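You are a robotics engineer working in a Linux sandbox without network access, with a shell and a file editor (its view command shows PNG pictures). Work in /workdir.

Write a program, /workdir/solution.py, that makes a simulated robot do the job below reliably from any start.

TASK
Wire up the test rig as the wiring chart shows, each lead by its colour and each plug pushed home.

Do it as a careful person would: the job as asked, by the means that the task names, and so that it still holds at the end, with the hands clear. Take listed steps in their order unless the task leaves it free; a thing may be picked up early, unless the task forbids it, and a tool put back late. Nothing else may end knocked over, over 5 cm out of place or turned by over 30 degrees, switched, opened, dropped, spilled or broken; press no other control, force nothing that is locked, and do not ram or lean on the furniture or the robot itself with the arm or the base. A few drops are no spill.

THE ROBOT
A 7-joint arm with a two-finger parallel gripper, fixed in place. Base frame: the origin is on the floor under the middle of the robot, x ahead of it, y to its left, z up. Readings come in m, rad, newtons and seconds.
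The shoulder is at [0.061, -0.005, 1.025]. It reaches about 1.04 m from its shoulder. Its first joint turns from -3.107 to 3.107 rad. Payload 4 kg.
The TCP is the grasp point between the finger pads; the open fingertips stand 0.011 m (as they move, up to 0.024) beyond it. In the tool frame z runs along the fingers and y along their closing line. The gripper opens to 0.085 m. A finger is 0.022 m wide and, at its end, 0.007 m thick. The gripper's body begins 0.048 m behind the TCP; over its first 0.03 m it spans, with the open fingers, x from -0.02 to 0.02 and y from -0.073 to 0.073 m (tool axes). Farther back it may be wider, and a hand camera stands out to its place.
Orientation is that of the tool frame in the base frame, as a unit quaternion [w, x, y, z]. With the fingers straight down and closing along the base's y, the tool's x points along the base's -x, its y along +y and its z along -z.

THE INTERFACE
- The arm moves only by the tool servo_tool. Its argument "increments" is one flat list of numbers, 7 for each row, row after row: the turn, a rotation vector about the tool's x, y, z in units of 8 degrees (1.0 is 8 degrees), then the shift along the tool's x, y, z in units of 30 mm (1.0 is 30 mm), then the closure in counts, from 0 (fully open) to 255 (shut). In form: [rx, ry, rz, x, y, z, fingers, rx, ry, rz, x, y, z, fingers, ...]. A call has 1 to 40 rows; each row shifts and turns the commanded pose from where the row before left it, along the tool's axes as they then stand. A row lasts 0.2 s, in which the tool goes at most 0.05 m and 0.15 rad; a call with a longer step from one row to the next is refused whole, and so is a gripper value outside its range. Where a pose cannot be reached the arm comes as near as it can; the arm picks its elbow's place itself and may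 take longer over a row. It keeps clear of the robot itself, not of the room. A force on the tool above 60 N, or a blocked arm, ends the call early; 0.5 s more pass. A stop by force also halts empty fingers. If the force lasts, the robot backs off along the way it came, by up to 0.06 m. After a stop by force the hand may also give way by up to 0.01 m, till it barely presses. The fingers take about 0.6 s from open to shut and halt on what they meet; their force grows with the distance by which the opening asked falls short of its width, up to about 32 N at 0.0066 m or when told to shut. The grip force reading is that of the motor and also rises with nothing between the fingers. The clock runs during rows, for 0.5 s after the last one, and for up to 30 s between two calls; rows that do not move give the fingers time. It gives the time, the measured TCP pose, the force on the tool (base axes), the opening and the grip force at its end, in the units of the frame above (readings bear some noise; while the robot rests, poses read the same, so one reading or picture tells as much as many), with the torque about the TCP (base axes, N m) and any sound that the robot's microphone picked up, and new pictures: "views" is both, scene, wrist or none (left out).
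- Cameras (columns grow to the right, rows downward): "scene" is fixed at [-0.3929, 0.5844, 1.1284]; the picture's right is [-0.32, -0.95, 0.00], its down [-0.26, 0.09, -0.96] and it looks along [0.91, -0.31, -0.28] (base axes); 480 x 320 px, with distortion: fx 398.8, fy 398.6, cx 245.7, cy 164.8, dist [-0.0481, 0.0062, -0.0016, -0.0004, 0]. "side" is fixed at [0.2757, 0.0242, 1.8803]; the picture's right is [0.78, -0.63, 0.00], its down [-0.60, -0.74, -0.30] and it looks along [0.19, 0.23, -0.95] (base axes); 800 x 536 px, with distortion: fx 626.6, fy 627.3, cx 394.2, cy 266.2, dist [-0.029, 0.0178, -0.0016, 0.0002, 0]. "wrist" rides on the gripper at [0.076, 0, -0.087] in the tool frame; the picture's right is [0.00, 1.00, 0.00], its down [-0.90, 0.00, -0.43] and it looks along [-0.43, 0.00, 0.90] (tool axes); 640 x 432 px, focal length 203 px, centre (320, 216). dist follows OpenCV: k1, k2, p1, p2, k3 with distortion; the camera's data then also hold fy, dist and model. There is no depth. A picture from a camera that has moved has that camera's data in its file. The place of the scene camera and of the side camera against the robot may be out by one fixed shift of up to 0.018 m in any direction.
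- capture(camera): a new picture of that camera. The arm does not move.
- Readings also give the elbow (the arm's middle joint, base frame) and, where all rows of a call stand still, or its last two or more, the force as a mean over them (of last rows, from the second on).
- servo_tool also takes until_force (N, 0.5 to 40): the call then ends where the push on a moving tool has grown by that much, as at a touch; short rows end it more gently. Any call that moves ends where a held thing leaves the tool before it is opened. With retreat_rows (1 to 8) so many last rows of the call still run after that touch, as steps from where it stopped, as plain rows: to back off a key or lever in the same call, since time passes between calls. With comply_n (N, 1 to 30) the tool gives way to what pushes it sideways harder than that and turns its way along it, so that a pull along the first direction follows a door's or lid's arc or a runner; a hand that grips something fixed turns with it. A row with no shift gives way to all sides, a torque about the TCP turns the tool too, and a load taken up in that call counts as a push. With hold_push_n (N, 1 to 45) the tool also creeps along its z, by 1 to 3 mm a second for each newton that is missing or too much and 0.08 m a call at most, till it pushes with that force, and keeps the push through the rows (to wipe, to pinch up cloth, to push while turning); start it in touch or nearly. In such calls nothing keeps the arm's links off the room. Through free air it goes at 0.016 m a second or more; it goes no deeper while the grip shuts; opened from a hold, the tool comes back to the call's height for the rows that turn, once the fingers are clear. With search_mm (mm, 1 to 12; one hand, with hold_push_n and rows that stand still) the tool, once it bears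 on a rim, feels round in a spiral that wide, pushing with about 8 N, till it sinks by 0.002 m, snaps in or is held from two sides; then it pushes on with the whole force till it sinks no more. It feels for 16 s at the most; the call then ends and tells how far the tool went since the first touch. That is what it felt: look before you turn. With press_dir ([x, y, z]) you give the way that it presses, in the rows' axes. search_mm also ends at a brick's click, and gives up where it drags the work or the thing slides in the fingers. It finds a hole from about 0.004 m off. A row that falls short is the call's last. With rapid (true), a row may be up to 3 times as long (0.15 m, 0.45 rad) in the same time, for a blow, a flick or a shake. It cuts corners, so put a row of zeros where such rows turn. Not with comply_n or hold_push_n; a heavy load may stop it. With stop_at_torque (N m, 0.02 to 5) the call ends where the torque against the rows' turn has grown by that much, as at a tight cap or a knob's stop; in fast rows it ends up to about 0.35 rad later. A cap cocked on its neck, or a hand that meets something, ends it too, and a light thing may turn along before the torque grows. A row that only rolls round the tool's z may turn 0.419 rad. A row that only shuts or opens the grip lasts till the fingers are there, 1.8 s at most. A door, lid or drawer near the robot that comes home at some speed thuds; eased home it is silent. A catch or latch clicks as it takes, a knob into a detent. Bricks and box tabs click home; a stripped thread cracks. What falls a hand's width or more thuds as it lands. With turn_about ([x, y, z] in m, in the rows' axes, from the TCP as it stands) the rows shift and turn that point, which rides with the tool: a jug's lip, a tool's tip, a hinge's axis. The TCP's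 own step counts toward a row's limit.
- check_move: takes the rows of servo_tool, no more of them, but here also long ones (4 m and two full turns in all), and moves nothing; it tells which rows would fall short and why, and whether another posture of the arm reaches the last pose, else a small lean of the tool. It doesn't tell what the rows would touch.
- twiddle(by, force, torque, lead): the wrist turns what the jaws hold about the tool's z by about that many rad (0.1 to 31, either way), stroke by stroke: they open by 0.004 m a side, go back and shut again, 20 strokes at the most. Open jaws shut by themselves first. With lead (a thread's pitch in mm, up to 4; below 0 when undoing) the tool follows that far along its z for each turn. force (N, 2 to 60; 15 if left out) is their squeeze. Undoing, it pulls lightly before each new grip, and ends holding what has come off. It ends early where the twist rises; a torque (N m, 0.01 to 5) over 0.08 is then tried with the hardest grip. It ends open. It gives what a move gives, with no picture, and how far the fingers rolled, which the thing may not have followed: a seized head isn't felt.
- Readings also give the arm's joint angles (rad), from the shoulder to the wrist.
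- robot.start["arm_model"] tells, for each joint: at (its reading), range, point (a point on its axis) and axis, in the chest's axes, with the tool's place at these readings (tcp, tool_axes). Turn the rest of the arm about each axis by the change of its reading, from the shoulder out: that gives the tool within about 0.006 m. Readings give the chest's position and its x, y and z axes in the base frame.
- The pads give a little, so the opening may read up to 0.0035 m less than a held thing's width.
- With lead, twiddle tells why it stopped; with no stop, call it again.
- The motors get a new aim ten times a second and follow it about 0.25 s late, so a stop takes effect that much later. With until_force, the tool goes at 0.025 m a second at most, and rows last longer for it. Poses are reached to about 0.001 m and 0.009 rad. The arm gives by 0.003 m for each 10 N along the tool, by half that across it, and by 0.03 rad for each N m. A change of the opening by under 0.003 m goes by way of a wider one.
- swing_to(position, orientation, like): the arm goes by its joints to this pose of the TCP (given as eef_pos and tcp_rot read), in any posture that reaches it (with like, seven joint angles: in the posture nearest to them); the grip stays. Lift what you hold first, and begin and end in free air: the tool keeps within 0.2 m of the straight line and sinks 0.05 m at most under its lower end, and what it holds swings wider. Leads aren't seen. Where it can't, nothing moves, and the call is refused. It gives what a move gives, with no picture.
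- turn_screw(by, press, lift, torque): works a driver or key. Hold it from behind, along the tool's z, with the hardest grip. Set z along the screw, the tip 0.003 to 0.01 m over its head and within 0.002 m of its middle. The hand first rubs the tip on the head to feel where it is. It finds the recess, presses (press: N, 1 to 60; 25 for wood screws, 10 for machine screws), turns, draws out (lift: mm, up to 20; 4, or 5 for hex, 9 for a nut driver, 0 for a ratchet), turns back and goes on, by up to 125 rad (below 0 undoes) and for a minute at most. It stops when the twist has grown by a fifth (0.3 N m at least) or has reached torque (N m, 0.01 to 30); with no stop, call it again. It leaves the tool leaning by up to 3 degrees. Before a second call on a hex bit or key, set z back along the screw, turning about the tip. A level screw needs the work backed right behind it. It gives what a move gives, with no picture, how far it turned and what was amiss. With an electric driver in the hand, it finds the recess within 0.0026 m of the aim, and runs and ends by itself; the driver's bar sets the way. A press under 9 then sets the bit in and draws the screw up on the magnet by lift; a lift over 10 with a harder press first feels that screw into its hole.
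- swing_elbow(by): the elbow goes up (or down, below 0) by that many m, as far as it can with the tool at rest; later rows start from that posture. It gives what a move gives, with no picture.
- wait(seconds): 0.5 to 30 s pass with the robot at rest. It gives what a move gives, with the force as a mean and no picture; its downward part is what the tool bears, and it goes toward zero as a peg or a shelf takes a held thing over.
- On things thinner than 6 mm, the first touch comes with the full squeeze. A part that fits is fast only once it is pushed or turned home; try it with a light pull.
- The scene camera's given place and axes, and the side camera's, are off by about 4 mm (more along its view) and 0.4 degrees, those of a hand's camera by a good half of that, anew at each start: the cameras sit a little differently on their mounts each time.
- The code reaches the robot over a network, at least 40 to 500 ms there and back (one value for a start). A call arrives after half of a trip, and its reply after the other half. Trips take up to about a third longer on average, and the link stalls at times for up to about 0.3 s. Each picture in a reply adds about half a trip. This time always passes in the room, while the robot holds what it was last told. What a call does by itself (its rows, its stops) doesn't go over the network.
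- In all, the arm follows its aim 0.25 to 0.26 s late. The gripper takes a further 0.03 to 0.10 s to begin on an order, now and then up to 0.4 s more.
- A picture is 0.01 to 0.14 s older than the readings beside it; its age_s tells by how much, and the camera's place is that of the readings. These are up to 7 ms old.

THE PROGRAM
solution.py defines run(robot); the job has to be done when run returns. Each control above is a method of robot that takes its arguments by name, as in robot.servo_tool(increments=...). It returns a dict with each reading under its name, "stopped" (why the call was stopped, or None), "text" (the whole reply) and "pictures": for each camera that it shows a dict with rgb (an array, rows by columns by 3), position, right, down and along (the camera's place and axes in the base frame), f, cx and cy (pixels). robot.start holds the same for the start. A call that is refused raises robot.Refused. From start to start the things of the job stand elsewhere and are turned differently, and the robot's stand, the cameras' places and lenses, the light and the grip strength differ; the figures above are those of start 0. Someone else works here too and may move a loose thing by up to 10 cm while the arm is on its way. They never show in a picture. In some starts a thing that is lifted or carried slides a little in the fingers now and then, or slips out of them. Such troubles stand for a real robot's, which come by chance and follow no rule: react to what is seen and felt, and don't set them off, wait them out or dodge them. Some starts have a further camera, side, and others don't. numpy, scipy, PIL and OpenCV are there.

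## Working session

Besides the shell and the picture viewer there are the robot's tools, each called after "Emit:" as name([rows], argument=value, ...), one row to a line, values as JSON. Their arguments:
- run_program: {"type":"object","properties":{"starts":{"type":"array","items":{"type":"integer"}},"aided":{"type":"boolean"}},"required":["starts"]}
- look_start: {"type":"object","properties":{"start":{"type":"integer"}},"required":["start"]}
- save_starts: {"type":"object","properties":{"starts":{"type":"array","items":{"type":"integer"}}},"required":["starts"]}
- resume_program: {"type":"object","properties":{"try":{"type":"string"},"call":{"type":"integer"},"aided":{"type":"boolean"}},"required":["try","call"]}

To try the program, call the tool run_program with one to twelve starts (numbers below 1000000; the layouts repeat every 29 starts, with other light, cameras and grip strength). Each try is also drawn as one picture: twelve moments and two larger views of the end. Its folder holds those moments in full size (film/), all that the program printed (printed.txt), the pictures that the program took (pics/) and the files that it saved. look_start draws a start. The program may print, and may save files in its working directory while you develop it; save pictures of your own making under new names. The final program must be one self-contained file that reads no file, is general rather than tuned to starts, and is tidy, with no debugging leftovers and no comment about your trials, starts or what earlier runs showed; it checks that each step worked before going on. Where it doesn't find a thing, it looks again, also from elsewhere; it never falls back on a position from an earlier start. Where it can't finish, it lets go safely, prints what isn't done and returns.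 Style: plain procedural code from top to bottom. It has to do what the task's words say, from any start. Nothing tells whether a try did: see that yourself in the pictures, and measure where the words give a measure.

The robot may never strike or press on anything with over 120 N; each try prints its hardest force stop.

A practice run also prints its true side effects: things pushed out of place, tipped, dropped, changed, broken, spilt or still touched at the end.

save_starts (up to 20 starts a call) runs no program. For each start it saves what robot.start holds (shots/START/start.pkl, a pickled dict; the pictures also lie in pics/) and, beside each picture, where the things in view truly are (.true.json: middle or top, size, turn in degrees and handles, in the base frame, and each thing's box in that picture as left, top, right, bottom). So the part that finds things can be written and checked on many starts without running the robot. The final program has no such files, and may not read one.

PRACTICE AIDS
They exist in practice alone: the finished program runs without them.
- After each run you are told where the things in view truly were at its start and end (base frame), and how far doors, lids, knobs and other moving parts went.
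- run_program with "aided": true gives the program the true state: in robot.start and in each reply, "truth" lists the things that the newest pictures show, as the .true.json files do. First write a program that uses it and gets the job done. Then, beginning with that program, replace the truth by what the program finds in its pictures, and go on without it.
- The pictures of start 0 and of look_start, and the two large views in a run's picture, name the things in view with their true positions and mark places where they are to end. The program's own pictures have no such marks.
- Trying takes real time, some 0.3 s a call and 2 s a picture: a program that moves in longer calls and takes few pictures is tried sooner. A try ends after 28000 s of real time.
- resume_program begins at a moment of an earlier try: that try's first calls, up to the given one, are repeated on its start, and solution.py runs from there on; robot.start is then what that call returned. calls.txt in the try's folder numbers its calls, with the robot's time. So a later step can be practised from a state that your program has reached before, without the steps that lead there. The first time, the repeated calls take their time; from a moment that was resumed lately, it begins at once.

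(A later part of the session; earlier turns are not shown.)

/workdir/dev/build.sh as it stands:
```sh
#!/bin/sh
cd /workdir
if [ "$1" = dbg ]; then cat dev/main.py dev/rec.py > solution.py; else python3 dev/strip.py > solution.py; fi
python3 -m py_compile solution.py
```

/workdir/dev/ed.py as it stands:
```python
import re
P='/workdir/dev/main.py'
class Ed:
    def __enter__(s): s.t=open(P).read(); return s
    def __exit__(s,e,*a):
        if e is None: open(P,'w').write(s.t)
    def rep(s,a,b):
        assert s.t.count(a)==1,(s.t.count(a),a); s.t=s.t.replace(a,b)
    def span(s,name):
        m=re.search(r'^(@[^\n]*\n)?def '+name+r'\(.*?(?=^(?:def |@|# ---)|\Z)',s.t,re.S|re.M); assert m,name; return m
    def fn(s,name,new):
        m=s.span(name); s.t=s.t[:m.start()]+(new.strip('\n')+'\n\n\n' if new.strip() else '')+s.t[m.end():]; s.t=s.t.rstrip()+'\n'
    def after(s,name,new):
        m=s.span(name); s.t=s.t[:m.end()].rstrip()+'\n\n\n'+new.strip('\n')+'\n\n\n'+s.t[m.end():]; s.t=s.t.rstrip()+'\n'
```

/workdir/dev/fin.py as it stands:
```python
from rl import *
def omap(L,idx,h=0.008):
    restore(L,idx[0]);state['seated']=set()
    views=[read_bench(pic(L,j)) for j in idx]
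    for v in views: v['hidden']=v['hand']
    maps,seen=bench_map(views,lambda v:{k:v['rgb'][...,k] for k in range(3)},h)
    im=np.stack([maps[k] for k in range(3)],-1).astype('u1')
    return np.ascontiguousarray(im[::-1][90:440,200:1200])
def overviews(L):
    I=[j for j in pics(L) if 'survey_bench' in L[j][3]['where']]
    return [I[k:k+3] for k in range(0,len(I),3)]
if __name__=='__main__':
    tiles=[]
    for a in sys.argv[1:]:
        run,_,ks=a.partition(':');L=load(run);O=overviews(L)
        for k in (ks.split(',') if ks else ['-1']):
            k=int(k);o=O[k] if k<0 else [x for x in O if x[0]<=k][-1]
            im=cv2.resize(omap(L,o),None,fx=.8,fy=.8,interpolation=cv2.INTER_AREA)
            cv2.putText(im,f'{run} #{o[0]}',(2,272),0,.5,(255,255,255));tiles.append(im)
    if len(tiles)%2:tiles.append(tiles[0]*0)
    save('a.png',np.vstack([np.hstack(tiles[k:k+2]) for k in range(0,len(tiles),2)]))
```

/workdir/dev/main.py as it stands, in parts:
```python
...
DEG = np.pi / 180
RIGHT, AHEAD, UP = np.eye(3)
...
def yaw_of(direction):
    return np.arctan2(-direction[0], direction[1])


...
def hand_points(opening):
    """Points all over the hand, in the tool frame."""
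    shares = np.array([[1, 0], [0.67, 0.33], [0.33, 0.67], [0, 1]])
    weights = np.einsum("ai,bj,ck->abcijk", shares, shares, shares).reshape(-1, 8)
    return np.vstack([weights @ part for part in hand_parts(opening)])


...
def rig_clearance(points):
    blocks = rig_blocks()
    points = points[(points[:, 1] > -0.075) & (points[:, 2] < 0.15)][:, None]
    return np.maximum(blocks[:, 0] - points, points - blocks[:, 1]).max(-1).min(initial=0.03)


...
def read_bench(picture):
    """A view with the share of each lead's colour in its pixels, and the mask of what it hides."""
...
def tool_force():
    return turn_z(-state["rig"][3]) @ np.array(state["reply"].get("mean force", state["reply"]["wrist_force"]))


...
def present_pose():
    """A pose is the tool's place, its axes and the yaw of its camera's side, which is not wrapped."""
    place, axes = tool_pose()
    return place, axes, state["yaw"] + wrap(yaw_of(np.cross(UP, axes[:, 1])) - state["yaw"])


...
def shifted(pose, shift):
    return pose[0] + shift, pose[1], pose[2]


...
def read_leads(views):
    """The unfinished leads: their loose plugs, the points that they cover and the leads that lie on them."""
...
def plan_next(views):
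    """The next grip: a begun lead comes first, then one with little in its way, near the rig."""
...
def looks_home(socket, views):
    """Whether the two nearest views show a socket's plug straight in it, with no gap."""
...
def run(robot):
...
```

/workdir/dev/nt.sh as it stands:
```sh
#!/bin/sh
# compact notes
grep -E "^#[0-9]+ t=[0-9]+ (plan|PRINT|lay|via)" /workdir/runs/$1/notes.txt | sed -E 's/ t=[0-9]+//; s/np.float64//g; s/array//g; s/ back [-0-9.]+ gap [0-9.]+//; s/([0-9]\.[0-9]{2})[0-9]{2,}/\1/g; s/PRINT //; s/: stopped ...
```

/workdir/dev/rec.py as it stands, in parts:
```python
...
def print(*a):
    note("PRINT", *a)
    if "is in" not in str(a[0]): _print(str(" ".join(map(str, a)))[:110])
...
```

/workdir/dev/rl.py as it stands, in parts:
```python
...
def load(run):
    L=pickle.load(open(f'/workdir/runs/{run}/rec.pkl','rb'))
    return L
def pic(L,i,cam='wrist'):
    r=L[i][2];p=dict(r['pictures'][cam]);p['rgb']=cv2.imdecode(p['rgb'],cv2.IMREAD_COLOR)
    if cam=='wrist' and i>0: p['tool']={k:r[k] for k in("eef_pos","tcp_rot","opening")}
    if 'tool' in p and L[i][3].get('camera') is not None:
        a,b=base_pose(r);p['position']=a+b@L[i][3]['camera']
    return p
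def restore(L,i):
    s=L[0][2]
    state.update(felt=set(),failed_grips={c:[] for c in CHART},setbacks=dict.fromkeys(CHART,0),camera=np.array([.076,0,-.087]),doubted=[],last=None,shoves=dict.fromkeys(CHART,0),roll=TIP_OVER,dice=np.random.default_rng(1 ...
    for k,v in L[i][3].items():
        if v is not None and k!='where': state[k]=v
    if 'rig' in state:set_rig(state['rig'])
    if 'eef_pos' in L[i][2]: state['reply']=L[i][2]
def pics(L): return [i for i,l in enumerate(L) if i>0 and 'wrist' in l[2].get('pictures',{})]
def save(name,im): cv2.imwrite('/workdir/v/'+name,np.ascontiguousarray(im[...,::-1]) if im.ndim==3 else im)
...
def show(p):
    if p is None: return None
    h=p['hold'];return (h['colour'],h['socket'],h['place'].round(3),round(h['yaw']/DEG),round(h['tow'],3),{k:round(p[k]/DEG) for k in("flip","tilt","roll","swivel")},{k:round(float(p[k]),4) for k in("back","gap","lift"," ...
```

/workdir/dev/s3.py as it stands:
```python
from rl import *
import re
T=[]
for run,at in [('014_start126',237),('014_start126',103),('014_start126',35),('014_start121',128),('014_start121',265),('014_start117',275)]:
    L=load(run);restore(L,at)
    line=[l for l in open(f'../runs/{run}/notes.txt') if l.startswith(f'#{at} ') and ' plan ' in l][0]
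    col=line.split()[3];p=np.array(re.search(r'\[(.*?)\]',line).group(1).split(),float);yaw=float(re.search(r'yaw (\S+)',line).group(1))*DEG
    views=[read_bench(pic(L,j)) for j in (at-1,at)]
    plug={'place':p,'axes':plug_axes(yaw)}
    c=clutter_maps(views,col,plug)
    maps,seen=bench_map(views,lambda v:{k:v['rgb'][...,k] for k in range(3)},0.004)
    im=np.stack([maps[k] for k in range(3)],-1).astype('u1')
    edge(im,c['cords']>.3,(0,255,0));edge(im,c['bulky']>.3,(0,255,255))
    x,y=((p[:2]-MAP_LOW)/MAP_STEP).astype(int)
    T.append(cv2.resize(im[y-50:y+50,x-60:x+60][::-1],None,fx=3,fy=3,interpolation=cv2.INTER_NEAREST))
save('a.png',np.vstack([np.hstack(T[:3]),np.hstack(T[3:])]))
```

View /workdir/v/a.png

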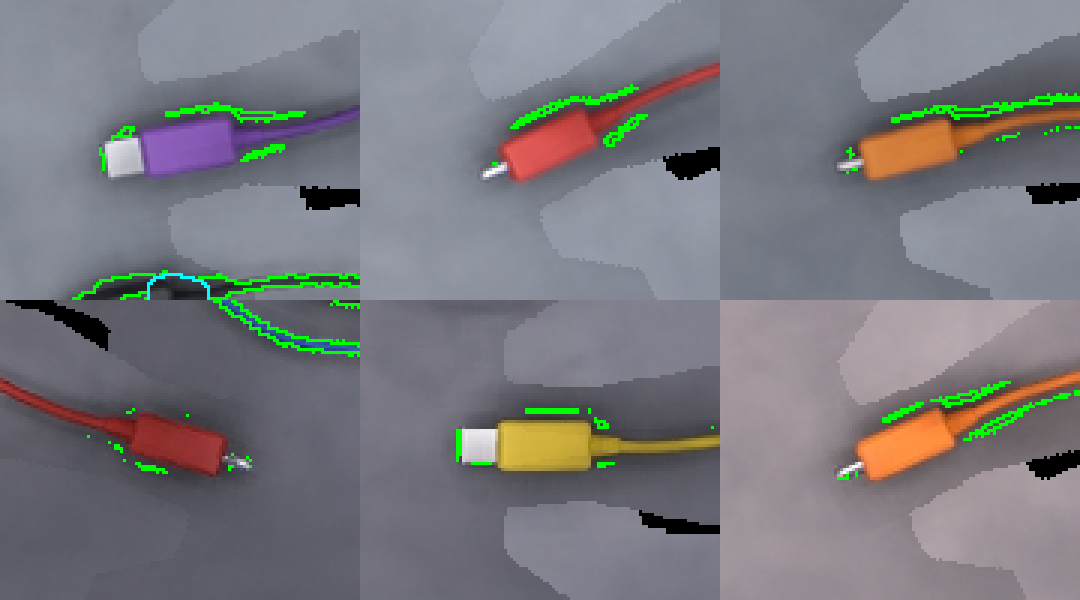

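```bash
cd /workdir/dev; cat > e5.py <<'E'
from ed import Ed
with Ed() as e:
    e.rep('''    return {"cords": maps["others"] * (1 - floor), "bulky": bulky * (1 - floor)}''','''    cords = cv2.morphologyEx(maps["others"], cv2.MORPH_OPEN, np.ones((3, 3)))  # drops slivers of shadow
    return {"cords": cords * (1 - floor), "bulky": bulky * (1 - floor)}''')
E
python3 e5.py; cat > s2.py <<'E'
from rl import *
import glob
from multiprocessing import Pool
def job(run):
    out=[]
    M.note=lambda *a:out.append((run[9:],g[0],*a[1:]))
    L=load(run);I=[j for j in pics(L) if 'check_seats' in L[j][3]['where']]
    G=[I[k:k+7] for k in range(0,len(I),7)]
    for g in G[:3]+G[3:][-1:]:
        restore(L,g[0]);views=[read_bench(pic(L,j)) for j in g]
        for s in range(12):
            r=looks_home(s,views);out[-1]+=(bool(r),)
    return out
R=sum(Pool(2).map(job,[p.split('/')[-1] for p in glob.glob('../runs/014_*')]),[])
print(len(R))
for r in R:
    if r[3]!=r[-1]: print(r[:4],r[4].round(1),round(r[5],3),round(r[6],2),r[7])
ok=[r for r in R if r[3] and r[-1]]
print(np.abs([r[4] for r in ok]).max(0),max(r[5] for r in ok),max(r[6] for r in ok))
E
time python3 s2.py; python3 s3.py; ./build.sh dbg
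```

```text
240
('121', 451, 5, False) [-0.6  0.6  0. ] 0.001 0.12 True
('121', 787, 3, True) [ 0.8 -1.2  3.5] 0.0 1.0 False
('121', 787, 6, False) [-1.2 -0.3 -0.3] 0.0 0.09 True
('117', 412, 6, True) [-2.8 -0.7  1.3] 0.001 0.02 False
('117', 412, 7, True) [-16.1  -2.2  -2.4] 0.0 0.11 False
('128', 481, 11, True) [-2.8  1.8  1.4] 0.001 0.09 False
('126', 272, 7, True) [2.  0.2 0.4] 0.001 0.01 False
('126', 272, 9, True) [2.4 0.2 0.7] 0.001 0.01 False
('126', 297, 9, True) [ 2.4 -0.1  0.3] 0.001 0.01 False
('126', 297, 10, True) [ 2.8 -1.8 -0.8] 0.001 0.02 False
('126', 865, 5, False) [0.7 0.8 0.1] 0.0 0.04 True
('139', 350, 1, True) [-0.   5.7 -0. ] 0.0 1.0 False
[1.964 1.026 2.803] 0.001196212884607319 0.10550003923640139
real	1m18.029s
user	2m30.822s
sys	0m0.784s
```

```bash
cd /workdir/dev; ./nt.sh 014_start128 50 | grep -v "lay at" | cut -c1-110; python3 fin.py 014_start128:17,-1
```

```text
#18 plan red 1 [-0.154 -0.13 0.007] yaw -95 tow 0.0 tilt 24 lift 1.5 cost 1.082 SHOVE for orange
#37 plan orange 2 [-0.26 -0.063 0.007] yaw 95 tow 0.0 tilt 24 swivel -10 lift 1.5 cost 3.14 DIRECT
#61 plan orange 4 [ 0.019 -0.061 0.007] yaw -58 tow 0.0 tilt 24 lift 1.5 cost 0.0 DIRECT
#84 plan red 0 [-0.451 -0.109 0.007] yaw 74 tow 0.0 tilt 24 lift 1.5 cost 2.06 DIRECT
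#108 plan red 1 [-0.135 -0.218 0.007] yaw -108 tow 0.0 tilt 24 lift 1.5 cost 2.38 DIRECT
#132 plan blue 7 [-0.043 -0.156 0.007] yaw 107 tow 0.0 tilt 24 lift 1.5 cost 1.90 SHOVE for purple
#148 plan blue 7 [-0.239 -0.254 0.007] yaw 111 tow 0.0 tilt 24 lift 1.5 cost 3.094 SHOVE for purple
#167 plan blue 7 [-0.298 -0.267 0.007] yaw 110 tow 0.0 tilt 24 lift 1.5 cost 0.33 SHOVE for purple
#184 plan blue 9 [-0.115 -0.172 0.007] yaw -60 tow 0.0 tilt 24 lift 5.5 cost 4.92 SHOVE for purple
#201 plan purple 10 [-0.158 -0.175 0.007] yaw 75 tow 0.0 tilt 24 lift 5.5 cost 2.86 DIRECT
#224 plan yellow 6 [ 0.16 -0.152 0.007] yaw 102 tow 0.0 tilt 24 lift 5.5 cost 6.31 SHOVE for purple
#240 plan yellow 6 [ 0.119 -0.193 0.007] yaw 99 tow 0.0 tilt 24 lift 1.5 cost 0.723 SHOVE for purple
#258 plan yellow 6 [ 0.089 -0.223 0.007] yaw 106 tow 0.0 tilt 24 lift 1.5 cost 1.82 SHOVE for purple
#276 plan yellow 8 [ 0.369 -0.183 0.007] yaw -96 tow 0.0 tilt 24 lift 1.5 cost 0.0 SHOVE for purple
#296 plan purple 11 [ 0.122 -0.125 0.007] yaw -308 tow 0.0 flip 180 tilt 13 lift 5.5 cost 10.083 STAGE
#312 plan purple 11 [ 0.251 -0.167 0.007] yaw -192 tow 0.0 tilt 24 lift 5.5 cost 6.21 DIRECT
#336 plan yellow 6 [ 0.251 -0.142 0.007] yaw 140 tow 0.0 tilt 13 swivel -20 lift 1.5 cost 2.92 DIRECT
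#359 plan yellow 8 [ 0.296 -0.095 0.007] yaw -75 tow 0.0 tilt 24 lift 1.5 cost 0.0 DIRECT
#385 plan blue 7 [-0.389 -0.265 0.007] yaw 98 tow 0.0 tilt 24 lift 5.5 cost 2.78 DIRECT
#410 plan blue 9 [ 0.158 -0.279 0.007] yaw -126 tow 0.0 tilt 24 lift 5.5 cost 2.90 DIRECT
#435 plan black 3 [-0.253 -0.289 0.006] yaw 91 tow 0.0 tilt 24 lift 1.5 cost 0.0 DIRECT
#462 plan black 5 [ 0.039 -0.259 0.006] yaw -128 tow 0.0 tilt 24 lift 1.5 cost 0.0 DIRECT
#492 All twelve plugs are home.
```

View /workdir/v/a.png

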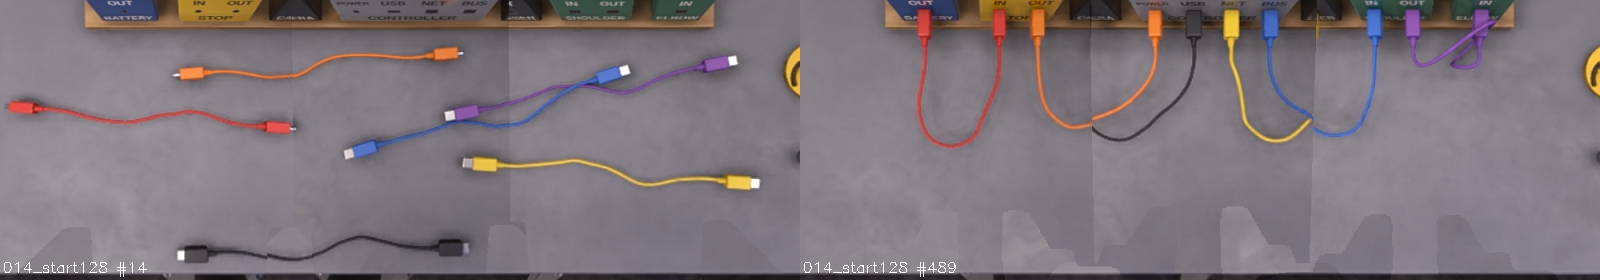

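Emit:
run_program(starts=[204,208,213,215,226,205,207,209,210,211,214,216])

```text
start 204: the program ran to its end; ended at 983 s after 357 calls; force stops 0; side effects: none; picture: runs/015_start204/film.png
truly, at the start (base frame, m): red lead middle [0.478, 0.197, 0.743]; red plug middle [0.477, 0.356, 0.747], turned 0.0 degrees; red plug middle [0.478, 0.038, 0.747], turned -180.0 degrees; orange lead middle [0.514, 0.011, 0.743]; orange plug middle [0.507, 0.169, 0.747], turned 2.0 degrees; orange plug middle [0.521, -0.148, 0.747], turned -178.0 degrees; black lead middle [0.271, 0.109, 0.743]; black plug middle [0.267, 0.267, 0.746], turned 2.0 degrees; black plug middle [0.275, -0.049, 0.746], turned -178.0 degrees; yellow lead middle [0.493, -0.217, 0.743]; yellow plug middle [0.467, -0.058, 0.747], turned 9.0 degrees; yellow plug middle [0.519, -0.375, 0.747], turned -171.0 degrees; blue lead middle [0.308, -0.349, 0.743]; blue plug middle [0.34, -0.192, 0.747], turned -11.0 degrees; blue plug middle [0.276, -0.506, 0.747], turned 169.0 degrees; purple lead middle [0.467, -0.338, 0.743]
truly, at the end (base frame, m): red lead middle [0.453, 0.204, 0.772]; red plug middle [0.539, 0.235, 0.782], turned -90.0 degrees; red plug middle [0.539, 0.153, 0.782], turned -90.0 degrees; orange lead middle [0.462, 0.036, 0.774]; orange plug middle [0.539, 0.111, 0.783], turned -90.0 degrees; orange plug middle [0.54, -0.052, 0.782], turned -90.0 degrees; black lead middle [0.456, -0.022, 0.775]; black plug middle [0.539, 0.03, 0.783], turned -90.0 degrees; black plug middle [0.539, -0.093, 0.783], turned -90.0 degrees; yellow lead middle [0.457, -0.203, 0.771]; yellow plug middle [0.541, -0.136, 0.782], turned -90.0 degrees; yellow plug middle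 [0.542, -0.252, 0.782], turned -90.0 degrees; blue lead middle [0.459, -0.259, 0.774]; blue plug middle [0.541, -0.178, 0.782], turned -90.0 degrees; blue plug middle [0.541, -0.325, 0.783], turned -90.0 degrees; purple lead middle [0.453, -0.413, 0.772]
All twelve plugs are home.
real 1273 s, cpu 80 s

start 208: the program ran to its end; ended at 1094 s after 423 calls; force stops 0; side effects: none; picture: runs/015_start208/film.png
truly, at the start (base frame, m): red lead middle [0.304, 0.434, 0.743]; red plug middle [0.186, 0.539, 0.747], turned 48.0 degrees; red plug middle [0.422, 0.328, 0.747], turned -132.0 degrees; orange lead middle [0.225, 0.584, 0.743]; orange plug middle [0.111, 0.695, 0.747], turned 46.0 degrees; orange plug middle [0.339, 0.474, 0.747], turned -134.0 degrees; black lead middle [0.158, 0.369, 0.743]; black plug middle [0.018, 0.443, 0.746], turned 62.0 degrees; black plug middle [0.298, 0.295, 0.746], turned -118.0 degrees; yellow lead middle [0.468, 0.133, 0.744]; yellow plug middle [0.369, 0.259, 0.747], turned 39.0 degrees; yellow plug middle [0.568, 0.008, 0.747], turned -140.0 degrees; blue lead middle [0.531, 0.051, 0.743]; blue plug middle [0.462, 0.195, 0.747], turned 25.0 degrees; blue plug middle [0.6, -0.094, 0.747], turned -155.0 degrees; purple lead middle [0.589, 0.144, 0.743]
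truly, at the end (base frame, m): red lead middle [0.177, 0.534, 0.772]; red plug middle [0.215, 0.619, 0.782], turned -46.0 degrees; red plug middle [0.273, 0.56, 0.783], turned -45.0 degrees; orange lead middle [0.301, 0.423, 0.774]; orange plug middle [0.303, 0.531, 0.782], turned -45.0 degrees; orange plug middle [0.418, 0.415, 0.783], turned -45.0 degrees; black lead middle [0.338, 0.378, 0.774]; black plug middle [0.36, 0.473, 0.783], turned -46.0 degrees; black plug middle [0.448, 0.386, 0.782], turned -45.0 degrees; yellow lead middle [0.466, 0.25, 0.773]; yellow plug middle [0.479, 0.357, 0.782], turned -45.0 degrees; yellow plug middle [0.561, 0.275, 0.783], turned -45.0 degrees; blue lead middle [0.508, 0.212, 0.772]; blue plug middle [0.509, 0.328, 0.782], turned -45.0 degrees; blue plug middle [0.613, 0.224, 0.782], turned -45.0 degrees; purple lead middle [0.612, 0.099, 0.772]
trouble with the orange lead: the fingers did not close on the lead alone
trouble with the orange lead: the fingers did not close on the lead alone
trouble with the orange lead: the fingers did not close on the lead alone
All twelve plugs are home.
real 1399 s, cpu 109 s

start 213: the program ran to its end; ended at 894 s after 356 calls; force stops 0; side effects: none; picture: runs/015_start213/film.png
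truly, at the start (base frame, m): red lead middle [0.26, 0.438, 0.743]; red plug middle [0.152, 0.555, 0.747], turned 43.0 degrees; red plug middle [0.367, 0.322, 0.747], turned -137.0 degrees; orange lead middle [0.376, 0.444, 0.743]; orange plug middle [0.24, 0.526, 0.747], turned 59.0 degrees; orange plug middle [0.512, 0.361, 0.747], turned -121.0 degrees; black lead middle [0.211, 0.367, 0.743]; black plug middle [0.077, 0.453, 0.746], turned 57.0 degrees; black plug middle [0.344, 0.281, 0.746], turned -123.0 degrees; yellow lead middle [0.537, 0.261, 0.743]; yellow plug middle [0.401, 0.347, 0.747], turned 58.0 degrees; yellow plug middle [0.673, 0.176, 0.747], turned -122.0 degrees; blue lead middle [0.531, 0.123, 0.743]; blue plug middle [0.405, 0.223, 0.747], turned 52.0 degrees; blue plug middle [0.657, 0.023, 0.747], turned -128.0 degrees; purple lead middle [0.6, 0.171, 0.743]
truly, at the end (base frame, m): red lead middle [0.212, 0.571, 0.774]; red plug middle [0.251, 0.654, 0.783], turned -45.0 degrees; red plug middle [0.309, 0.596, 0.783], turned -45.0 degrees; orange lead middle [0.337, 0.457, 0.774]; orange plug middle [0.338, 0.566, 0.783], turned -44.0 degrees; orange plug middle [0.454, 0.451, 0.783], turned -45.0 degrees; black lead middle [0.373, 0.413, 0.775]; black plug middle [0.395, 0.509, 0.783], turned -45.0 degrees; black plug middle [0.483, 0.421, 0.783], turned -45.0 degrees; yellow lead middle [0.503, 0.285, 0.768]; yellow plug middle [0.514, 0.393, 0.782], turned -45.0 degrees; yellow plug middle [0.596, 0.31, 0.783], turned -44.0 degrees; blue lead middle [0.544, 0.247, 0.774]; blue plug middle [0.544, 0.363, 0.783], turned -45.0 degrees; blue plug middle [0.648, 0.259, 0.783], turned -44.0 degrees; purple lead middle [0.648, 0.134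, 0.772]
All twelve plugs are home.
real 1141 s, cpu 76 s

start 215: the program ran to its end; ended at 980 s after 372 calls; force stops 0; side effects: none; picture: runs/015_start215/film.png
truly, at the start (base frame, m): red lead middle [0.266, 0.494, 0.743]; red plug middle [0.162, 0.615, 0.747], turned 41.0 degrees; red plug middle [0.369, 0.373, 0.747], turned -139.0 degrees; orange lead middle [0.461, 0.392, 0.743]; orange plug middle [0.341, 0.496, 0.747], turned 49.0 degrees; orange plug middle [0.582, 0.289, 0.747], turned -131.0 degrees; black lead middle [0.3, 0.222, 0.743]; black plug middle [0.185, 0.331, 0.746], turned 46.0 degrees; black plug middle [0.415, 0.112, 0.746], turned -134.0 degrees; yellow lead middle [0.623, 0.038, 0.743]; yellow plug middle [0.518, 0.159, 0.747], turned 41.0 degrees; yellow plug middle [0.728, -0.083, 0.747], turned -139.0 degrees; blue lead middle [0.565, 0.193, 0.743]; blue plug middle [0.427, 0.277, 0.747], turned 62.0 degrees; blue plug middle [0.709, 0.125, 0.747], turned -118.0 degrees; purple lead middle [0.68, 0.13, 0.743]
truly, at the end (base frame, m): red lead middle [0.284, 0.498, 0.773]; red plug middle [0.321, 0.583, 0.783], turned -45.0 degrees; red plug middle [0.38, 0.525, 0.783], turned -44.0 degrees; orange lead middle [0.407, 0.387, 0.774]; orange plug middle [0.409, 0.495, 0.783], turned -45.0 degrees; orange plug middle [0.524, 0.38, 0.783], turned -45.0 degrees; black lead middle [0.444, 0.342, 0.775]; black plug middle [0.466, 0.438, 0.783], turned -46.0 degrees; black plug middle [0.554, 0.35, 0.783], turned -45.0 degrees; yellow lead middle [0.572, 0.215, 0.771]; yellow plug middle [0.585, 0.322, 0.782], turned -45.0 degrees; yellow plug middle [0.667, 0.24, 0.782], turned -45.0 degrees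; blue lead middle [0.612, 0.177, 0.774]; blue plug middle [0.615, 0.292, 0.782], turned -45.0 degrees; blue plug middle [0.719, 0.188, 0.783], turned -45.0 degrees; purple lead middle [0.719, 0.064, 0.772]
trouble with the yellow lead: the lead is caught: stopped in row 3: the force on the tool changed by as much a
All twelve plugs are home.
real 1236 s, cpu 87 s

start 226: the program ran to its end; ended at 1011 s after 406 calls; force stops 0; side effects: none; picture: runs/015_start226/film.png
truly, at the start (base frame, m): red lead middle [0.408, 0.356, 0.744]; red plug middle [0.3, 0.473, 0.747], turned 44.0 degrees; red plug middle [0.513, 0.237, 0.747], turned -137.0 degrees; orange lead middle [0.341, 0.414, 0.743]; orange plug middle [0.213, 0.505, 0.747], turned 52.0 degrees; orange plug middle [0.473, 0.326, 0.747], turned -125.0 degrees; black lead middle [0.269, 0.261, 0.743]; black plug middle [0.163, 0.378, 0.746], turned 42.0 degrees; black plug middle [0.376, 0.143, 0.746], turned -138.0 degrees; yellow lead middle [0.518, 0.085, 0.744]; yellow plug middle [0.387, 0.178, 0.747], turned 57.0 degrees; yellow plug middle [0.636, -0.023, 0.747], turned -139.0 degrees; blue lead middle [0.496, 0.096, 0.743]; blue plug middle [0.415, 0.231, 0.747], turned 36.0 degrees; blue plug middle [0.584, -0.035, 0.747], turned -139.0 degrees; purple lead middle [0.676, 0.017, 0.743]
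truly, at the end (base frame, m): red lead middle [0.284, 0.427, 0.773]; red plug middle [0.321, 0.512, 0.783], turned -45.0 degrees; red plug middle [0.379, 0.454, 0.783], turned -45.0 degrees; orange lead middle [0.407, 0.317, 0.773]; orange plug middle [0.409, 0.424, 0.783], turned -45.0 degrees; orange plug middle [0.524, 0.309, 0.782], turned -45.0 degrees; black lead middle [0.444, 0.272, 0.775]; black plug middle [0.466, 0.367, 0.783], turned -45.0 degrees; black plug middle [0.554, 0.279, 0.783], turned -45.0 degrees; yellow lead middle [0.572, 0.143, 0.773]; yellow plug middle [0.585, 0.251, 0.783], turned -45.0 degrees; yellow plug middle [0.667, 0.169, 0.782], turned -45.0 degrees; blue lead middle [0.614, 0.106, 0.772]; blue plug middle [0.615, 0.222, 0.783], turned -45.0 degrees; blue plug middle [0.718, 0.118, 0.782], turned -45.0 degrees; purple lead middle [0.719, -0.008, 0.772]
trouble with the black lead: no grip was found
All twelve plugs are home.
real 1283 s, cpu 101 s

start 205: the program ran to its end; ended at 828 s after 315 calls; force stops 0; side effects: none; picture: runs/015_start205/film.png
truly, at the start (base frame, m): red lead middle [0.23, 0.351, 0.743]; red plug middle [0.093, 0.432, 0.747], turned 62.0 degrees; red plug middle [0.356, 0.257, 0.747], turned -131.0 degrees; orange lead middle [0.286, 0.468, 0.743]; orange plug middle [0.18, 0.587, 0.747], turned 42.0 degrees; orange plug middle [0.391, 0.35, 0.747], turned -138.0 degrees; black lead middle [0.311, 0.343, 0.743]; black plug middle [0.192, 0.448, 0.746], turned 48.0 degrees; black plug middle [0.429, 0.237, 0.746], turned -133.0 degrees; yellow lead middle [0.589, 0.252, 0.743]; yellow plug middle [0.474, 0.364, 0.747], turned 46.0 degrees; yellow plug middle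 [0.703, 0.139, 0.747], turned -134.0 degrees; blue lead middle [0.51, 0.1, 0.743]; blue plug middle [0.38, 0.193, 0.747], turned 55.0 degrees; blue plug middle [0.641, 0.007, 0.747], turned -125.0 degrees; purple lead middle [0.636, 0.155, 0.743]
truly, at the end (base frame, m): red lead middle [0.248, 0.534, 0.773]; red plug middle [0.286, 0.618, 0.783], turned -45.0 degrees; red plug middle [0.344, 0.56, 0.783], turned -45.0 degrees; orange lead middle [0.371, 0.423, 0.775]; orange plug middle [0.374, 0.531, 0.783], turned -45.0 degrees; orange plug middle [0.489, 0.415, 0.783], turned -45.0 degrees; black lead middle [0.409, 0.378, 0.776]; black plug middle [0.431, 0.473, 0.783], turned -45.0 degrees; black plug middle [0.518, 0.385, 0.783], turned -45.0 degrees; yellow lead middle [0.537, 0.249, 0.771]; yellow plug middle [0.55, 0.357, 0.782], turned -45.0 degrees; yellow plug middle [0.632, 0.275, 0.783], turned -45.0 degrees; blue lead middle [0.578, 0.212, 0.774]; blue plug middle [0.579, 0.327, 0.783], turned -45.0 degrees; blue plug middle [0.683, 0.224, 0.782], turned -45.0 degrees; purple lead middle [0.683, 0.099, 0.772]
All twelve plugs are home.
real 1111 s, cpu 65 s

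start 207: the program ran to its end; ended at 2569 s after 947 calls; force stops 0; side effects: none; picture: runs/015_start207/film.png
truly, at the start (base frame, m): red lead middle [0.405, 0.36, 0.743]; red plug middle [0.262, 0.429, 0.747], turned 64.0 degrees; red plug middle [0.548, 0.291, 0.747], turned -116.0 degrees; orange lead middle [0.354, 0.432, 0.743]; orange plug middle [0.221, 0.517, 0.747], turned 51.0 degrees; orange plug middle [0.497, 0.364, 0.747], turned -113.0 degrees; black lead middle [0.246, 0.423, 0.743]; black plug middle [0.184, 0.569, 0.746], turned 22.0 degrees; black plug middle [0.307, 0.277, 0.746], turned -157.0 degrees; yellow lead middle [0.612, 0.051, 0.743]; yellow plug middle [0.492, 0.158, 0.747], turned 49.0 degrees; yellow plug middle [0.733, -0.055, 0.747], turned -132.0 degrees; blue lead middle [0.507, 0.105, 0.743]; blue plug middle [0.415, 0.237, 0.747], turned 37.0 degrees; blue plug middle [0.607, -0.02, 0.747], turned -143.0 degrees; purple lead middle [0.578, 0.163, 0.743]
truly, at the end (base frame, m): red lead middle [0.283, 0.498, 0.773]; red plug middle [0.321, 0.583, 0.783], turned -45.0 degrees; red plug middle [0.379, 0.525, 0.783], turned -45.0 degrees; orange lead middle [0.407, 0.387, 0.773]; orange plug middle [0.409, 0.495, 0.782], turned -45.0 degrees; orange plug middle [0.524, 0.38, 0.782], turned -46.0 degrees; black lead middle [0.449, 0.358, 0.782]; black plug middle [0.554, 0.35, 0.783], turned -45.0 degrees; black plug middle [0.465, 0.438, 0.782], turned -48.0 degrees; yellow lead middle [0.572, 0.214, 0.774]; yellow plug middle [0.585, 0.322, 0.782], turned -45.0 degrees; yellow plug middle [0.667, 0.24, 0.783], turned -45.0 degrees; blue lead middle [0.613, 0.177, 0.773]; blue plug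 middle [0.615, 0.292, 0.782], turned -45.0 degrees; blue plug middle [0.719, 0.188, 0.783], turned -45.0 degrees; purple lead middle [0.719, 0.064, 0.771]
the black plug did not go in; taking a new grip
the black plug lies on its narrow side; tipping it over
the black plug lies on its narrow side; tipping it over
trouble with the black lead: what lies there is not the plug
trouble with the black lead: the lead is caught: stopped in row 3: the force on the tool changed by as much as
the black plug lies on its narrow side; tipping it over
the black plug lies on its narrow side; tipping it over
trouble with the black lead: no grip was found
the black plug lies on its narrow side; tipping it over
the black plug did not go in; taking a new grip
the black plug lies on its narrow side; tipping it over
the plug in CONTROLLER USB has come out
trouble with the black lead: what lies there is not the plug
trouble with the black lead: what lies there is not the plug
trouble with the black lead: the lead is caught: stopped in row 3: the force on the tool changed by as much as
trouble with the black lead: what lies there is not the plug
trouble with the black lead: what lies there is not the plug
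the black plug lies on its narrow side; tipping it over
trouble with the black lead: the fingers did not close on the lead alone
the black plug did not go in; taking a new grip
trouble with the black lead: the lead is caught: stopped in row 3: the force on the tool changed by as much as
All twelve plugs are home.
real 3411 s, cpu 358 s

start 209: the program ran to its end; ended at 1049 s after 404 calls; force stops 1, the hardest at 60 N; side effects: none; picture: runs/015_start209/film.png
truly, at the start (base frame, m): red lead middle [0.381, 0.184, 0.743]; red plug middle [0.399, 0.342, 0.747], turned -7.0 degrees; red plug middle [0.363, 0.027, 0.747], turned 173.0 degrees; orange lead middle [0.516, 0.253, 0.743]; orange plug middle [0.563, 0.404, 0.747], turned -17.0 degrees; orange plug middle [0.468, 0.101, 0.747], turned 163.0 degrees; black lead middle [0.306, 0.09, 0.743]; black plug middle [0.344, 0.244, 0.746], turned -14.0 degrees; black plug middle [0.269, -0.064, 0.746], turned 166.0 degrees; yellow lead middle [0.393, -0.262, 0.743]; yellow plug middle [0.382, -0.101, 0.747], turned 2.0 degrees; yellow plug middle [0.408, -0.422, 0.747], turned -176.0 degrees; blue lead middle [0.363, -0.376, 0.746]; blue plug middle [0.415, -0.224, 0.747], turned -14.0 degrees; blue plug middle [0.337, -0.534, 0.747], turned 167.0 degrees; purple lead middle [0.35, -0.229, 0.743]
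truly, at the end (base frame, m): red lead middle [0.453, 0.252, 0.774]; red plug middle [0.539, 0.285, 0.783], turned -90.0 degrees; red plug middle [0.539, 0.203, 0.783], turned -89.0 degrees; orange lead middle [0.462, 0.088, 0.771]; orange plug middle [0.539, 0.162, 0.781], turned -91.0 degrees; orange plug middle [0.539, -0.002, 0.783], turned -90.0 degrees; black lead middle [0.456, 0.028, 0.774]; black plug middle [0.539, 0.08, 0.783], turned -91.0 degrees; black plug middle [0.539, -0.044, 0.783], turned -90.0 degrees; yellow lead middle [0.456, -0.153, 0.773]; yellow plug middle [0.541, -0.086, 0.782], turned -90.0 degrees; yellow plug middle [0.541, -0.202, 0.783], turned -90.0 degrees; blue lead middle [0.457, -0.204, 0.775]; blue plug middle [0.541, -0.128, 0.782], turned -90.0 degrees; blue plug middle [0.541, -0.275, 0.782], turned -90.0 degrees; purple lead middle [0.453, -0.363, 0.772]
trouble with the orange lead: the fingers did not close on the lead alone
trouble with the orange lead: the fingers did not close on the lead alone
trouble with the black lead: stopped in row 5: the force on the tool passed its limit at 60 N (the readings ar
All twelve plugs are home.
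real 1312 s, cpu 101 s

start 210: the program ran to its end; ended at 816 s after 340 calls; force stops 0; side effects: none; picture: runs/015_start210/film.png
truly, at the start (base frame, m): red lead middle [0.3, 0.421, 0.743]; red plug middle [0.185, 0.531, 0.747], turned 46.0 degrees; red plug middle [0.414, 0.31, 0.747], turned -134.0 degrees; orange lead middle [0.321, 0.55, 0.743]; orange plug middle [0.208, 0.661, 0.747], turned 46.0 degrees; orange plug middle [0.435, 0.44, 0.747], turned -134.0 degrees; black lead middle [0.223, 0.456, 0.743]; black plug middle [0.109, 0.565, 0.746], turned 47.0 degrees; black plug middle [0.34, 0.348, 0.746], turned -132.0 degrees; yellow lead middle [0.623, 0.15, 0.743]; yellow plug middle [0.514, 0.268, 0.747], turned 43.0 degrees; yellow plug middle [0.732, 0.033, 0.747], turned -137.0 degrees; blue lead middle [0.529, 0.119, 0.743]; blue plug middle [0.41, 0.227, 0.747], turned 48.0 degrees; blue plug middle [0.647, 0.011, 0.747], turned -132.0 degrees; purple lead middle [0.612, 0.24, 0.743]
truly, at the end (base frame, m): red lead middle [0.281, 0.574, 0.77]; red plug middle [0.321, 0.654, 0.782], turned -45.0 degrees; red plug middle [0.379, 0.596, 0.783], turned -45.0 degrees; orange lead middle [0.407, 0.458, 0.773]; orange plug middle [0.409, 0.566, 0.783], turned -45.0 degrees; orange plug middle [0.524, 0.451, 0.782], turned -45.0 degrees; black lead middle [0.444, 0.413, 0.775]; black plug middle [0.466, 0.509, 0.783], turned -45.0 degrees; black plug middle [0.554, 0.421, 0.783], turned -45.0 degrees; yellow lead middle [0.572, 0.285, 0.772]; yellow plug middle [0.585, 0.393, 0.782], turned -45.0 degrees; yellow plug middle [0.667, 0.31, 0.783], turned -45.0 degrees; blue lead middle [0.613, 0.247, 0.775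]; blue plug middle [0.615, 0.363, 0.783], turned -45.0 degrees; blue plug middle [0.719, 0.259, 0.782], turned -45.0 degrees; purple lead middle [0.718, 0.135, 0.772]
All twelve plugs are home.
real 1075 s, cpu 71 s

start 211: the program ran to its end; ended at 1032 s after 382 calls; force stops 0; side effects: none; picture: runs/015_start211/film.png
truly, at the start (base frame, m): red lead middle [0.329, 0.29, 0.743]; red plug middle [0.228, 0.413, 0.747], turned 38.0 degrees; red plug middle [0.43, 0.168, 0.747], turned -141.0 degrees; orange lead middle [0.363, 0.389, 0.743]; orange plug middle [0.264, 0.512, 0.747], turned 39.0 degrees; orange plug middle [0.463, 0.265, 0.747], turned -141.0 degrees; black lead middle [0.208, 0.388, 0.743]; black plug middle [0.067, 0.46, 0.746], turned 63.0 degrees; black plug middle [0.35, 0.316, 0.746], turned -117.0 degrees; yellow lead middle [0.672, -0.023, 0.743]; yellow plug middle [0.555, 0.086, 0.747], turned 49.0 degrees; yellow plug middle [0.785, -0.137, 0.747], turned -136.0 degrees; blue lead middle [0.557, -0.054, 0.743]; blue plug middle [0.425, 0.037, 0.747], turned 56.0 degrees; blue plug middle [0.69, -0.145, 0.747], turned -124.0 degrees; purple lead middle [0.624, 0.111, 0.743]
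truly, at the end (base frame, m): red lead middle [0.282, 0.429, 0.773]; red plug middle [0.321, 0.512, 0.783], turned -45.0 degrees; red plug middle [0.379, 0.454, 0.783], turned -45.0 degrees; orange lead middle [0.406, 0.316, 0.777]; orange plug middle [0.409, 0.424, 0.783], turned -45.0 degrees; orange plug middle [0.524, 0.309, 0.783], turned -45.0 degrees; black lead middle [0.444, 0.272, 0.773]; black plug middle [0.466, 0.367, 0.783], turned -45.0 degrees; black plug middle [0.554, 0.279, 0.783], turned -45.0 degrees; yellow lead middle [0.573, 0.143, 0.771]; yellow plug middle [0.585, 0.251, 0.782], turned -45.0 degrees; yellow plug middle [0.667, 0.169, 0.783], turned -44.0 degrees; blue lead middle [0.614, 0.106, 0.774]; blue plug middle [0.615, 0.221, 0.783], turned -45.0 degrees; blue plug middle [0.719, 0.117, 0.782], turned -45.0 degrees; purple lead middle [0.719, -0.008, 0.772]
trouble with the yellow lead: the fingers bear on something
All twelve plugs are home.
real 1374 s, cpu 90 s

start 214: the program ran to its end; ended at 924 s after 375 calls; force stops 0; side effects: none; picture: runs/015_start214/film.png
truly, at the start (base frame, m): red lead middle [0.31, 0.529, 0.743]; red plug middle [0.185, 0.628, 0.747], turned 52.0 degrees; red plug middle [0.434, 0.431, 0.747], turned -128.0 degrees; orange lead middle [0.356, 0.402, 0.743]; orange plug middle [0.244, 0.514, 0.747], turned 45.0 degrees; orange plug middle [0.469, 0.29, 0.747], turned -135.0 degrees; black lead middle [0.213, 0.379, 0.743]; black plug middle [0.13, 0.514, 0.746], turned 32.0 degrees; black plug middle [0.296, 0.244, 0.746], turned -148.0 degrees; yellow lead middle [0.52, 0.131, 0.743]; yellow plug middle [0.406, 0.244, 0.747], turned 45.0 degrees; yellow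 plug middle [0.634, 0.019, 0.747], turned -135.0 degrees; blue lead middle [0.471, 0.066, 0.743]; blue plug middle [0.346, 0.167, 0.747], turned 51.0 degrees; blue plug middle [0.595, -0.036, 0.747], turned -129.0 degrees; purple lead middle [0.702, 0.11, 0.743]
truly, at the end (base frame, m): red lead middle [0.282, 0.5, 0.773]; red plug middle [0.321, 0.583, 0.783], turned -45.0 degrees; red plug middle [0.379, 0.525, 0.783], turned -45.0 degrees; orange lead middle [0.407, 0.387, 0.774]; orange plug middle [0.409, 0.495, 0.783], turned -45.0 degrees; orange plug middle [0.524, 0.38, 0.783], turned -45.0 degrees; black lead middle [0.444, 0.342, 0.776]; black plug middle [0.466, 0.438, 0.783], turned -45.0 degrees; black plug middle [0.554, 0.35, 0.783], turned -45.0 degrees; yellow lead middle [0.572, 0.214, 0.772]; yellow plug middle [0.585, 0.322, 0.782], turned -45.0 degrees; yellow plug middle [0.667, 0.24, 0.783], turned -45.0 degrees; blue lead middle [0.614, 0.176, 0.775]; blue plug middle [0.615, 0.292, 0.782], turned -45.0 degrees; blue plug middle [0.719, 0.188, 0.783], turned -45.0 degrees; purple lead middle [0.718, 0.064, 0.772]
trouble with the black lead: no grip was found
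All twelve plugs are home.
real 1201 s, cpu 107 s

start 216: the program ran to its end; ended at 894 s after 350 calls; force stops 0; side effects: none; picture: runs/015_start216/film.png
truly, at the start (base frame, m): red lead middle [0.306, 0.001, 0.743]; red plug middle [0.343, 0.156, 0.747], turned -6.0 degrees; red plug middle [0.265, -0.154, 0.747], turned 171.0 degrees; orange lead middle [0.457, 0.073, 0.743]; orange plug middle [0.41, 0.225, 0.747], turned 17.0 degrees; orange plug middle [0.504, -0.079, 0.747], turned -163.0 degrees; black lead middle [0.309, 0.013, 0.744]; black plug middle [0.285, 0.168, 0.746], turned 7.0 degrees; black plug middle [0.326, -0.142, 0.746], turned -179.0 degrees; yellow lead middle [0.41, -0.347, 0.743]; yellow plug middle [0.41, -0.186, 0.747], turned 0.0 degrees; yellow plug middle [0.41, -0.507, 0.747], turned -180.0 degrees; blue lead middle [0.309, -0.391, 0.743]; blue plug middle [0.269, -0.235, 0.747], turned 14.0 degrees; blue plug middle [0.349, -0.546, 0.747], turned -166.0 degrees; purple lead middle [0.456, -0.383, 0.743]
truly, at the end (base frame, m): red lead middle [0.453, 0.152, 0.773]; red plug middle [0.539, 0.185, 0.782], turned -90.0 degrees; red plug middle [0.539, 0.103, 0.783], turned -90.0 degrees; orange lead middle [0.462, -0.014, 0.774]; orange plug middle [0.539, 0.061, 0.783], turned -90.0 degrees; orange plug middle [0.54, -0.102, 0.782], turned -90.0 degrees; black lead middle [0.456, -0.072, 0.774]; black plug middle [0.539, -0.019, 0.783], turned -90.0 degrees; black plug middle [0.539, -0.144, 0.783], turned -90.0 degrees; yellow lead middle [0.456, -0.253, 0.771]; yellow plug middle [0.541, -0.186, 0.783], turned -90.0 degrees; yellow plug middle [0.541, -0.302, 0.782], turned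 -90.0 degrees; blue lead middle [0.459, -0.309, 0.774]; blue plug middle [0.541, -0.228, 0.783], turned -90.0 degrees; blue plug middle [0.542, -0.375, 0.782], turned -90.0 degrees; purple lead middle [0.454, -0.463, 0.771]
All twelve plugs are home.
real 1147 s, cpu 71 s
```

```bash
cd /workdir/dev; cp main.py main_v3.py; ./nt.sh 015_start209 70 | grep -B4 -A2 "60 N\|passed its"; python3 - <<'E'
from rl import *
L=load('015_start209')
for j,l in enumerate(L):
    if l[2].get('stopped') and '60' in l[2]['stopped']:
        print(l[2]['stopped'])
        for k in (j-2,j-1,j):
            restore(L,k);p=present_pose();print(k,L[k][3]['where'][1:],p[0],round(p[2]/DEG),p[1][:,2],tool_force(),L[k][2]['opening'],np.round(L[k][2]['joint angles'],2),len(L[k][1].get('increments',[]))//7)
E
./nt.sh 015_start207 200 | grep -n "black" | head -24
```

```text
stopped in row 5: the force on the tool passed its limit at 60 N (the readings are from after the stop); the commanded pose is now the measured one
199 ['survey_bench', 'swing'] [ 0.271 -0.183  0.214] 0 [ 0.     0.138 -0.99 ] [-0.8 -0.7  0.3] 0.0293 [-0.87  0.36  0.02  1.74 -0.14  0.96  0.95] 0
200 ['work_on', 'look_closely', 'look_from', 'move', 'servo'] [-0.29  -0.107  0.123] -70 [ 0.192  0.368 -0.91 ] [-0.2   0.34 -0.6 ] 0.044 [ 1.41  0.64  0.85  1.97 -0.13  0.55 -1.86] 19
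201 ['work_on', 'look_closely', 'look_from', 'move', 'servo'] [-0.273 -0.037  0.085] -70 [ 0.198  0.371 -0.907] [-1.1 -0.8  0.5] 0.044 [ 1.17  0.76  0.73  1.86 -0.19  0.47 -1.74] 6
9:#169 plan black 5 [-0.13 -0.241 0.006] yaw -113 tow 0.0 tilt 24 lift 1.5 cost 0.0 DIRECT
10:#191 plan red 0 [-0.264 -0.166 0.007] yaw 80 tow 0.0 tilt 30 swivel -10 lift 5.5 cost 5.55 SHOVE for black
12:#212 plan black 3 [-0.203 -0.215 0.006] yaw 89 tow 0.0 tilt 24 swivel 10 lift 5.5 cost 8.48 DIRECT
13:#236 the black plug did not go in; taking a new grip
15:#248 plan red 0 [-0.189 -0.238 0.007] yaw 76 tow 0.0 tilt 24 lift 1.5 cost 0.91 SHOVE for black
17:#265 plan red 0 [-0.22 -0.265 0.009] yaw 114 tow 0.0 tilt 24 lift 1.5 cost 1.56 SHOVE for black
19:#281 plan red 1 [ 0.05 -0.149 0.007] yaw -64 tow 0.0 tilt 24 lift 1.5 cost 0.0 SHOVE for black
21:#297 plan black 3 [ 0.003 -0.206 0.002] yaw 166 tow 0.127 flip 180 tilt 13 lift 1.5 cost 16.42 STAGE
23:#315 plan black 3 [ 0.016 -0.198 0.011] yaw 141 tow 0.0 tilt 13 lift 1.5 cost 2.57 DIRECT
24:#319 the black plug lies on its narrow side; tipping it over
26:#332 plan black 3 [ 0.035 -0.189 0.011] yaw 130 tow 0.0 tilt 24 lift 1.5 cost 0.29 DIRECT
27:#338 the black plug lies on its narrow side; tipping it over
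29:#351 trouble with the black lead: what lies there is not the plug
30:#364 plan black 3 [ 0. -0.107 0.002] yaw -1 tow 0.127 tilt 13 lift 1.5 cost 16.32 STAGE
32:#370 trouble with the black lead: the lead is caught r3
33:#387 plan black 3 [ 0.028 -0.27 0.006] yaw 150 tow 0.0 tilt 24 swivel -20 lift 1.5 cost 2.535 DIRECT
34:#394 the black plug lies on its narrow side; tipping it over
36:#407 plan black 3 [ 0.038 -0.177 0.006] yaw 108 tow 0.0 tilt 24 lift 1.5 cost 0.25 DIRECT
37:#411 the black plug lies on its narrow side; tipping it over
39:#424 trouble with the black lead: no grip was found
40:#438 plan black 3 [ 0.01 -0.255 0.011] yaw 124 tow 0.0 tilt 18 lift 1.5 cost 0.89 DIRECT
41:#442 the black plug lies on its narrow side; tipping it over
43:#454 plan black 3 [ 0.001 -0.101 0.002] yaw 23 tow 0.109 flip 180 tilt 13 lift 1.5 cost 15.86 STAGE
45:#473 plan black 3 [ 0.059 -0.105 0.002] yaw 20 tow 0.055 flip 180 tilt 13 lift 1.5 cost 13.62 STAGE
```

```bash
cd /workdir/dev; grep -E "^#(19[0-9]|20[0-9]) " ../runs/015_start209/notes.txt | grep -v seat | cut -c1-200; python3 - <<'E'
from fin import *
L=load('015_start209')
O=overviews(L);o=[x for x in O if x[0]<=199][-1]
im=omap(L,o);restore(L,o[-1]);views=[read_bench(pic(L,j)) for j in o]
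leads=read_leads(views)
for p in leads['black']['plugs']+[None]:
    if p: print(p['place'],round(yaw_of(p['axes'][:,0])/DEG),p['merit'],p['score'])
plan=plan_next(views);print(show(plan))
for h in np.arange(0,.11,.01):
    p=shifted(plan['pose'],UP*h);print(round(h,2),round(rig_clearance(p[0]+hand_points(plan['opening']+.008)@p[1].T),4),end='; ')
a=cv2.resize(pic(L,200)['rgb'],(519,350))
L=load('015_start207');O=overviews(L)
T=[np.hstack([im,a])[:,:1500]]
ms=[cv2.resize(omap(L,[x for x in O if x[0]<=k][-1])[:,100:700],(500,292),interpolation=cv2.INTER_AREA) for k in (17,191,212,248,281,297,315,332,364)]
T+=[np.hstack(ms[k:k+3]) for k in (0,3,6)]
save('a.png',np.vstack(T))
E
```

```text
#190 t=508 firm 0.3973 None [-0.2 -0.2 -0.7]
#192 t=511 pulled 0.5169 [ 0.101  1.6   -0.9  ]
#193 t=513 home 0.4169 [ 1.1 -1.   0.6]
#193 t=513 PRINT the black plug is in CAMERA USB
#199 t=527 leads black:1; yellow:2 <blue !blue; blue:2 !yellow; purple:2 <blue !blue !yellow;
#201 t=538 PRINT trouble with the black lead: stopped in row 5: the force on the tool passed its limit at 60 N (the readings are from after the stop); the commanded pose is now the measured one
[-0.258 -0.025  0.007] 100 1.6969006116858023 0.9586583350737539
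leads black:1; yellow:2 <blue !blue; blue:2 !yellow; purple:2 <blue !blue !yellow;
('black', 5, array([-0.258, -0.025,  0.007]), 100, 0.0, {'flip': 180, 'tilt': 18, 'roll': 17, 'swivel': 10}, {'back': 0.01, 'gap': 0.007, 'lift': 0.0015, 'direct': 0.0, 'cost': 18.7821})
0.0 0.0016; 0.01 0.0012; 0.02 0.0012; 0.03 0.0016; 0.04 0.0016; 0.05 0.0016; 0.06 0.0039; 0.07 0.0102; 0.08 0.0139; 0.09 0.0213; 0.1 0.0266; 
```

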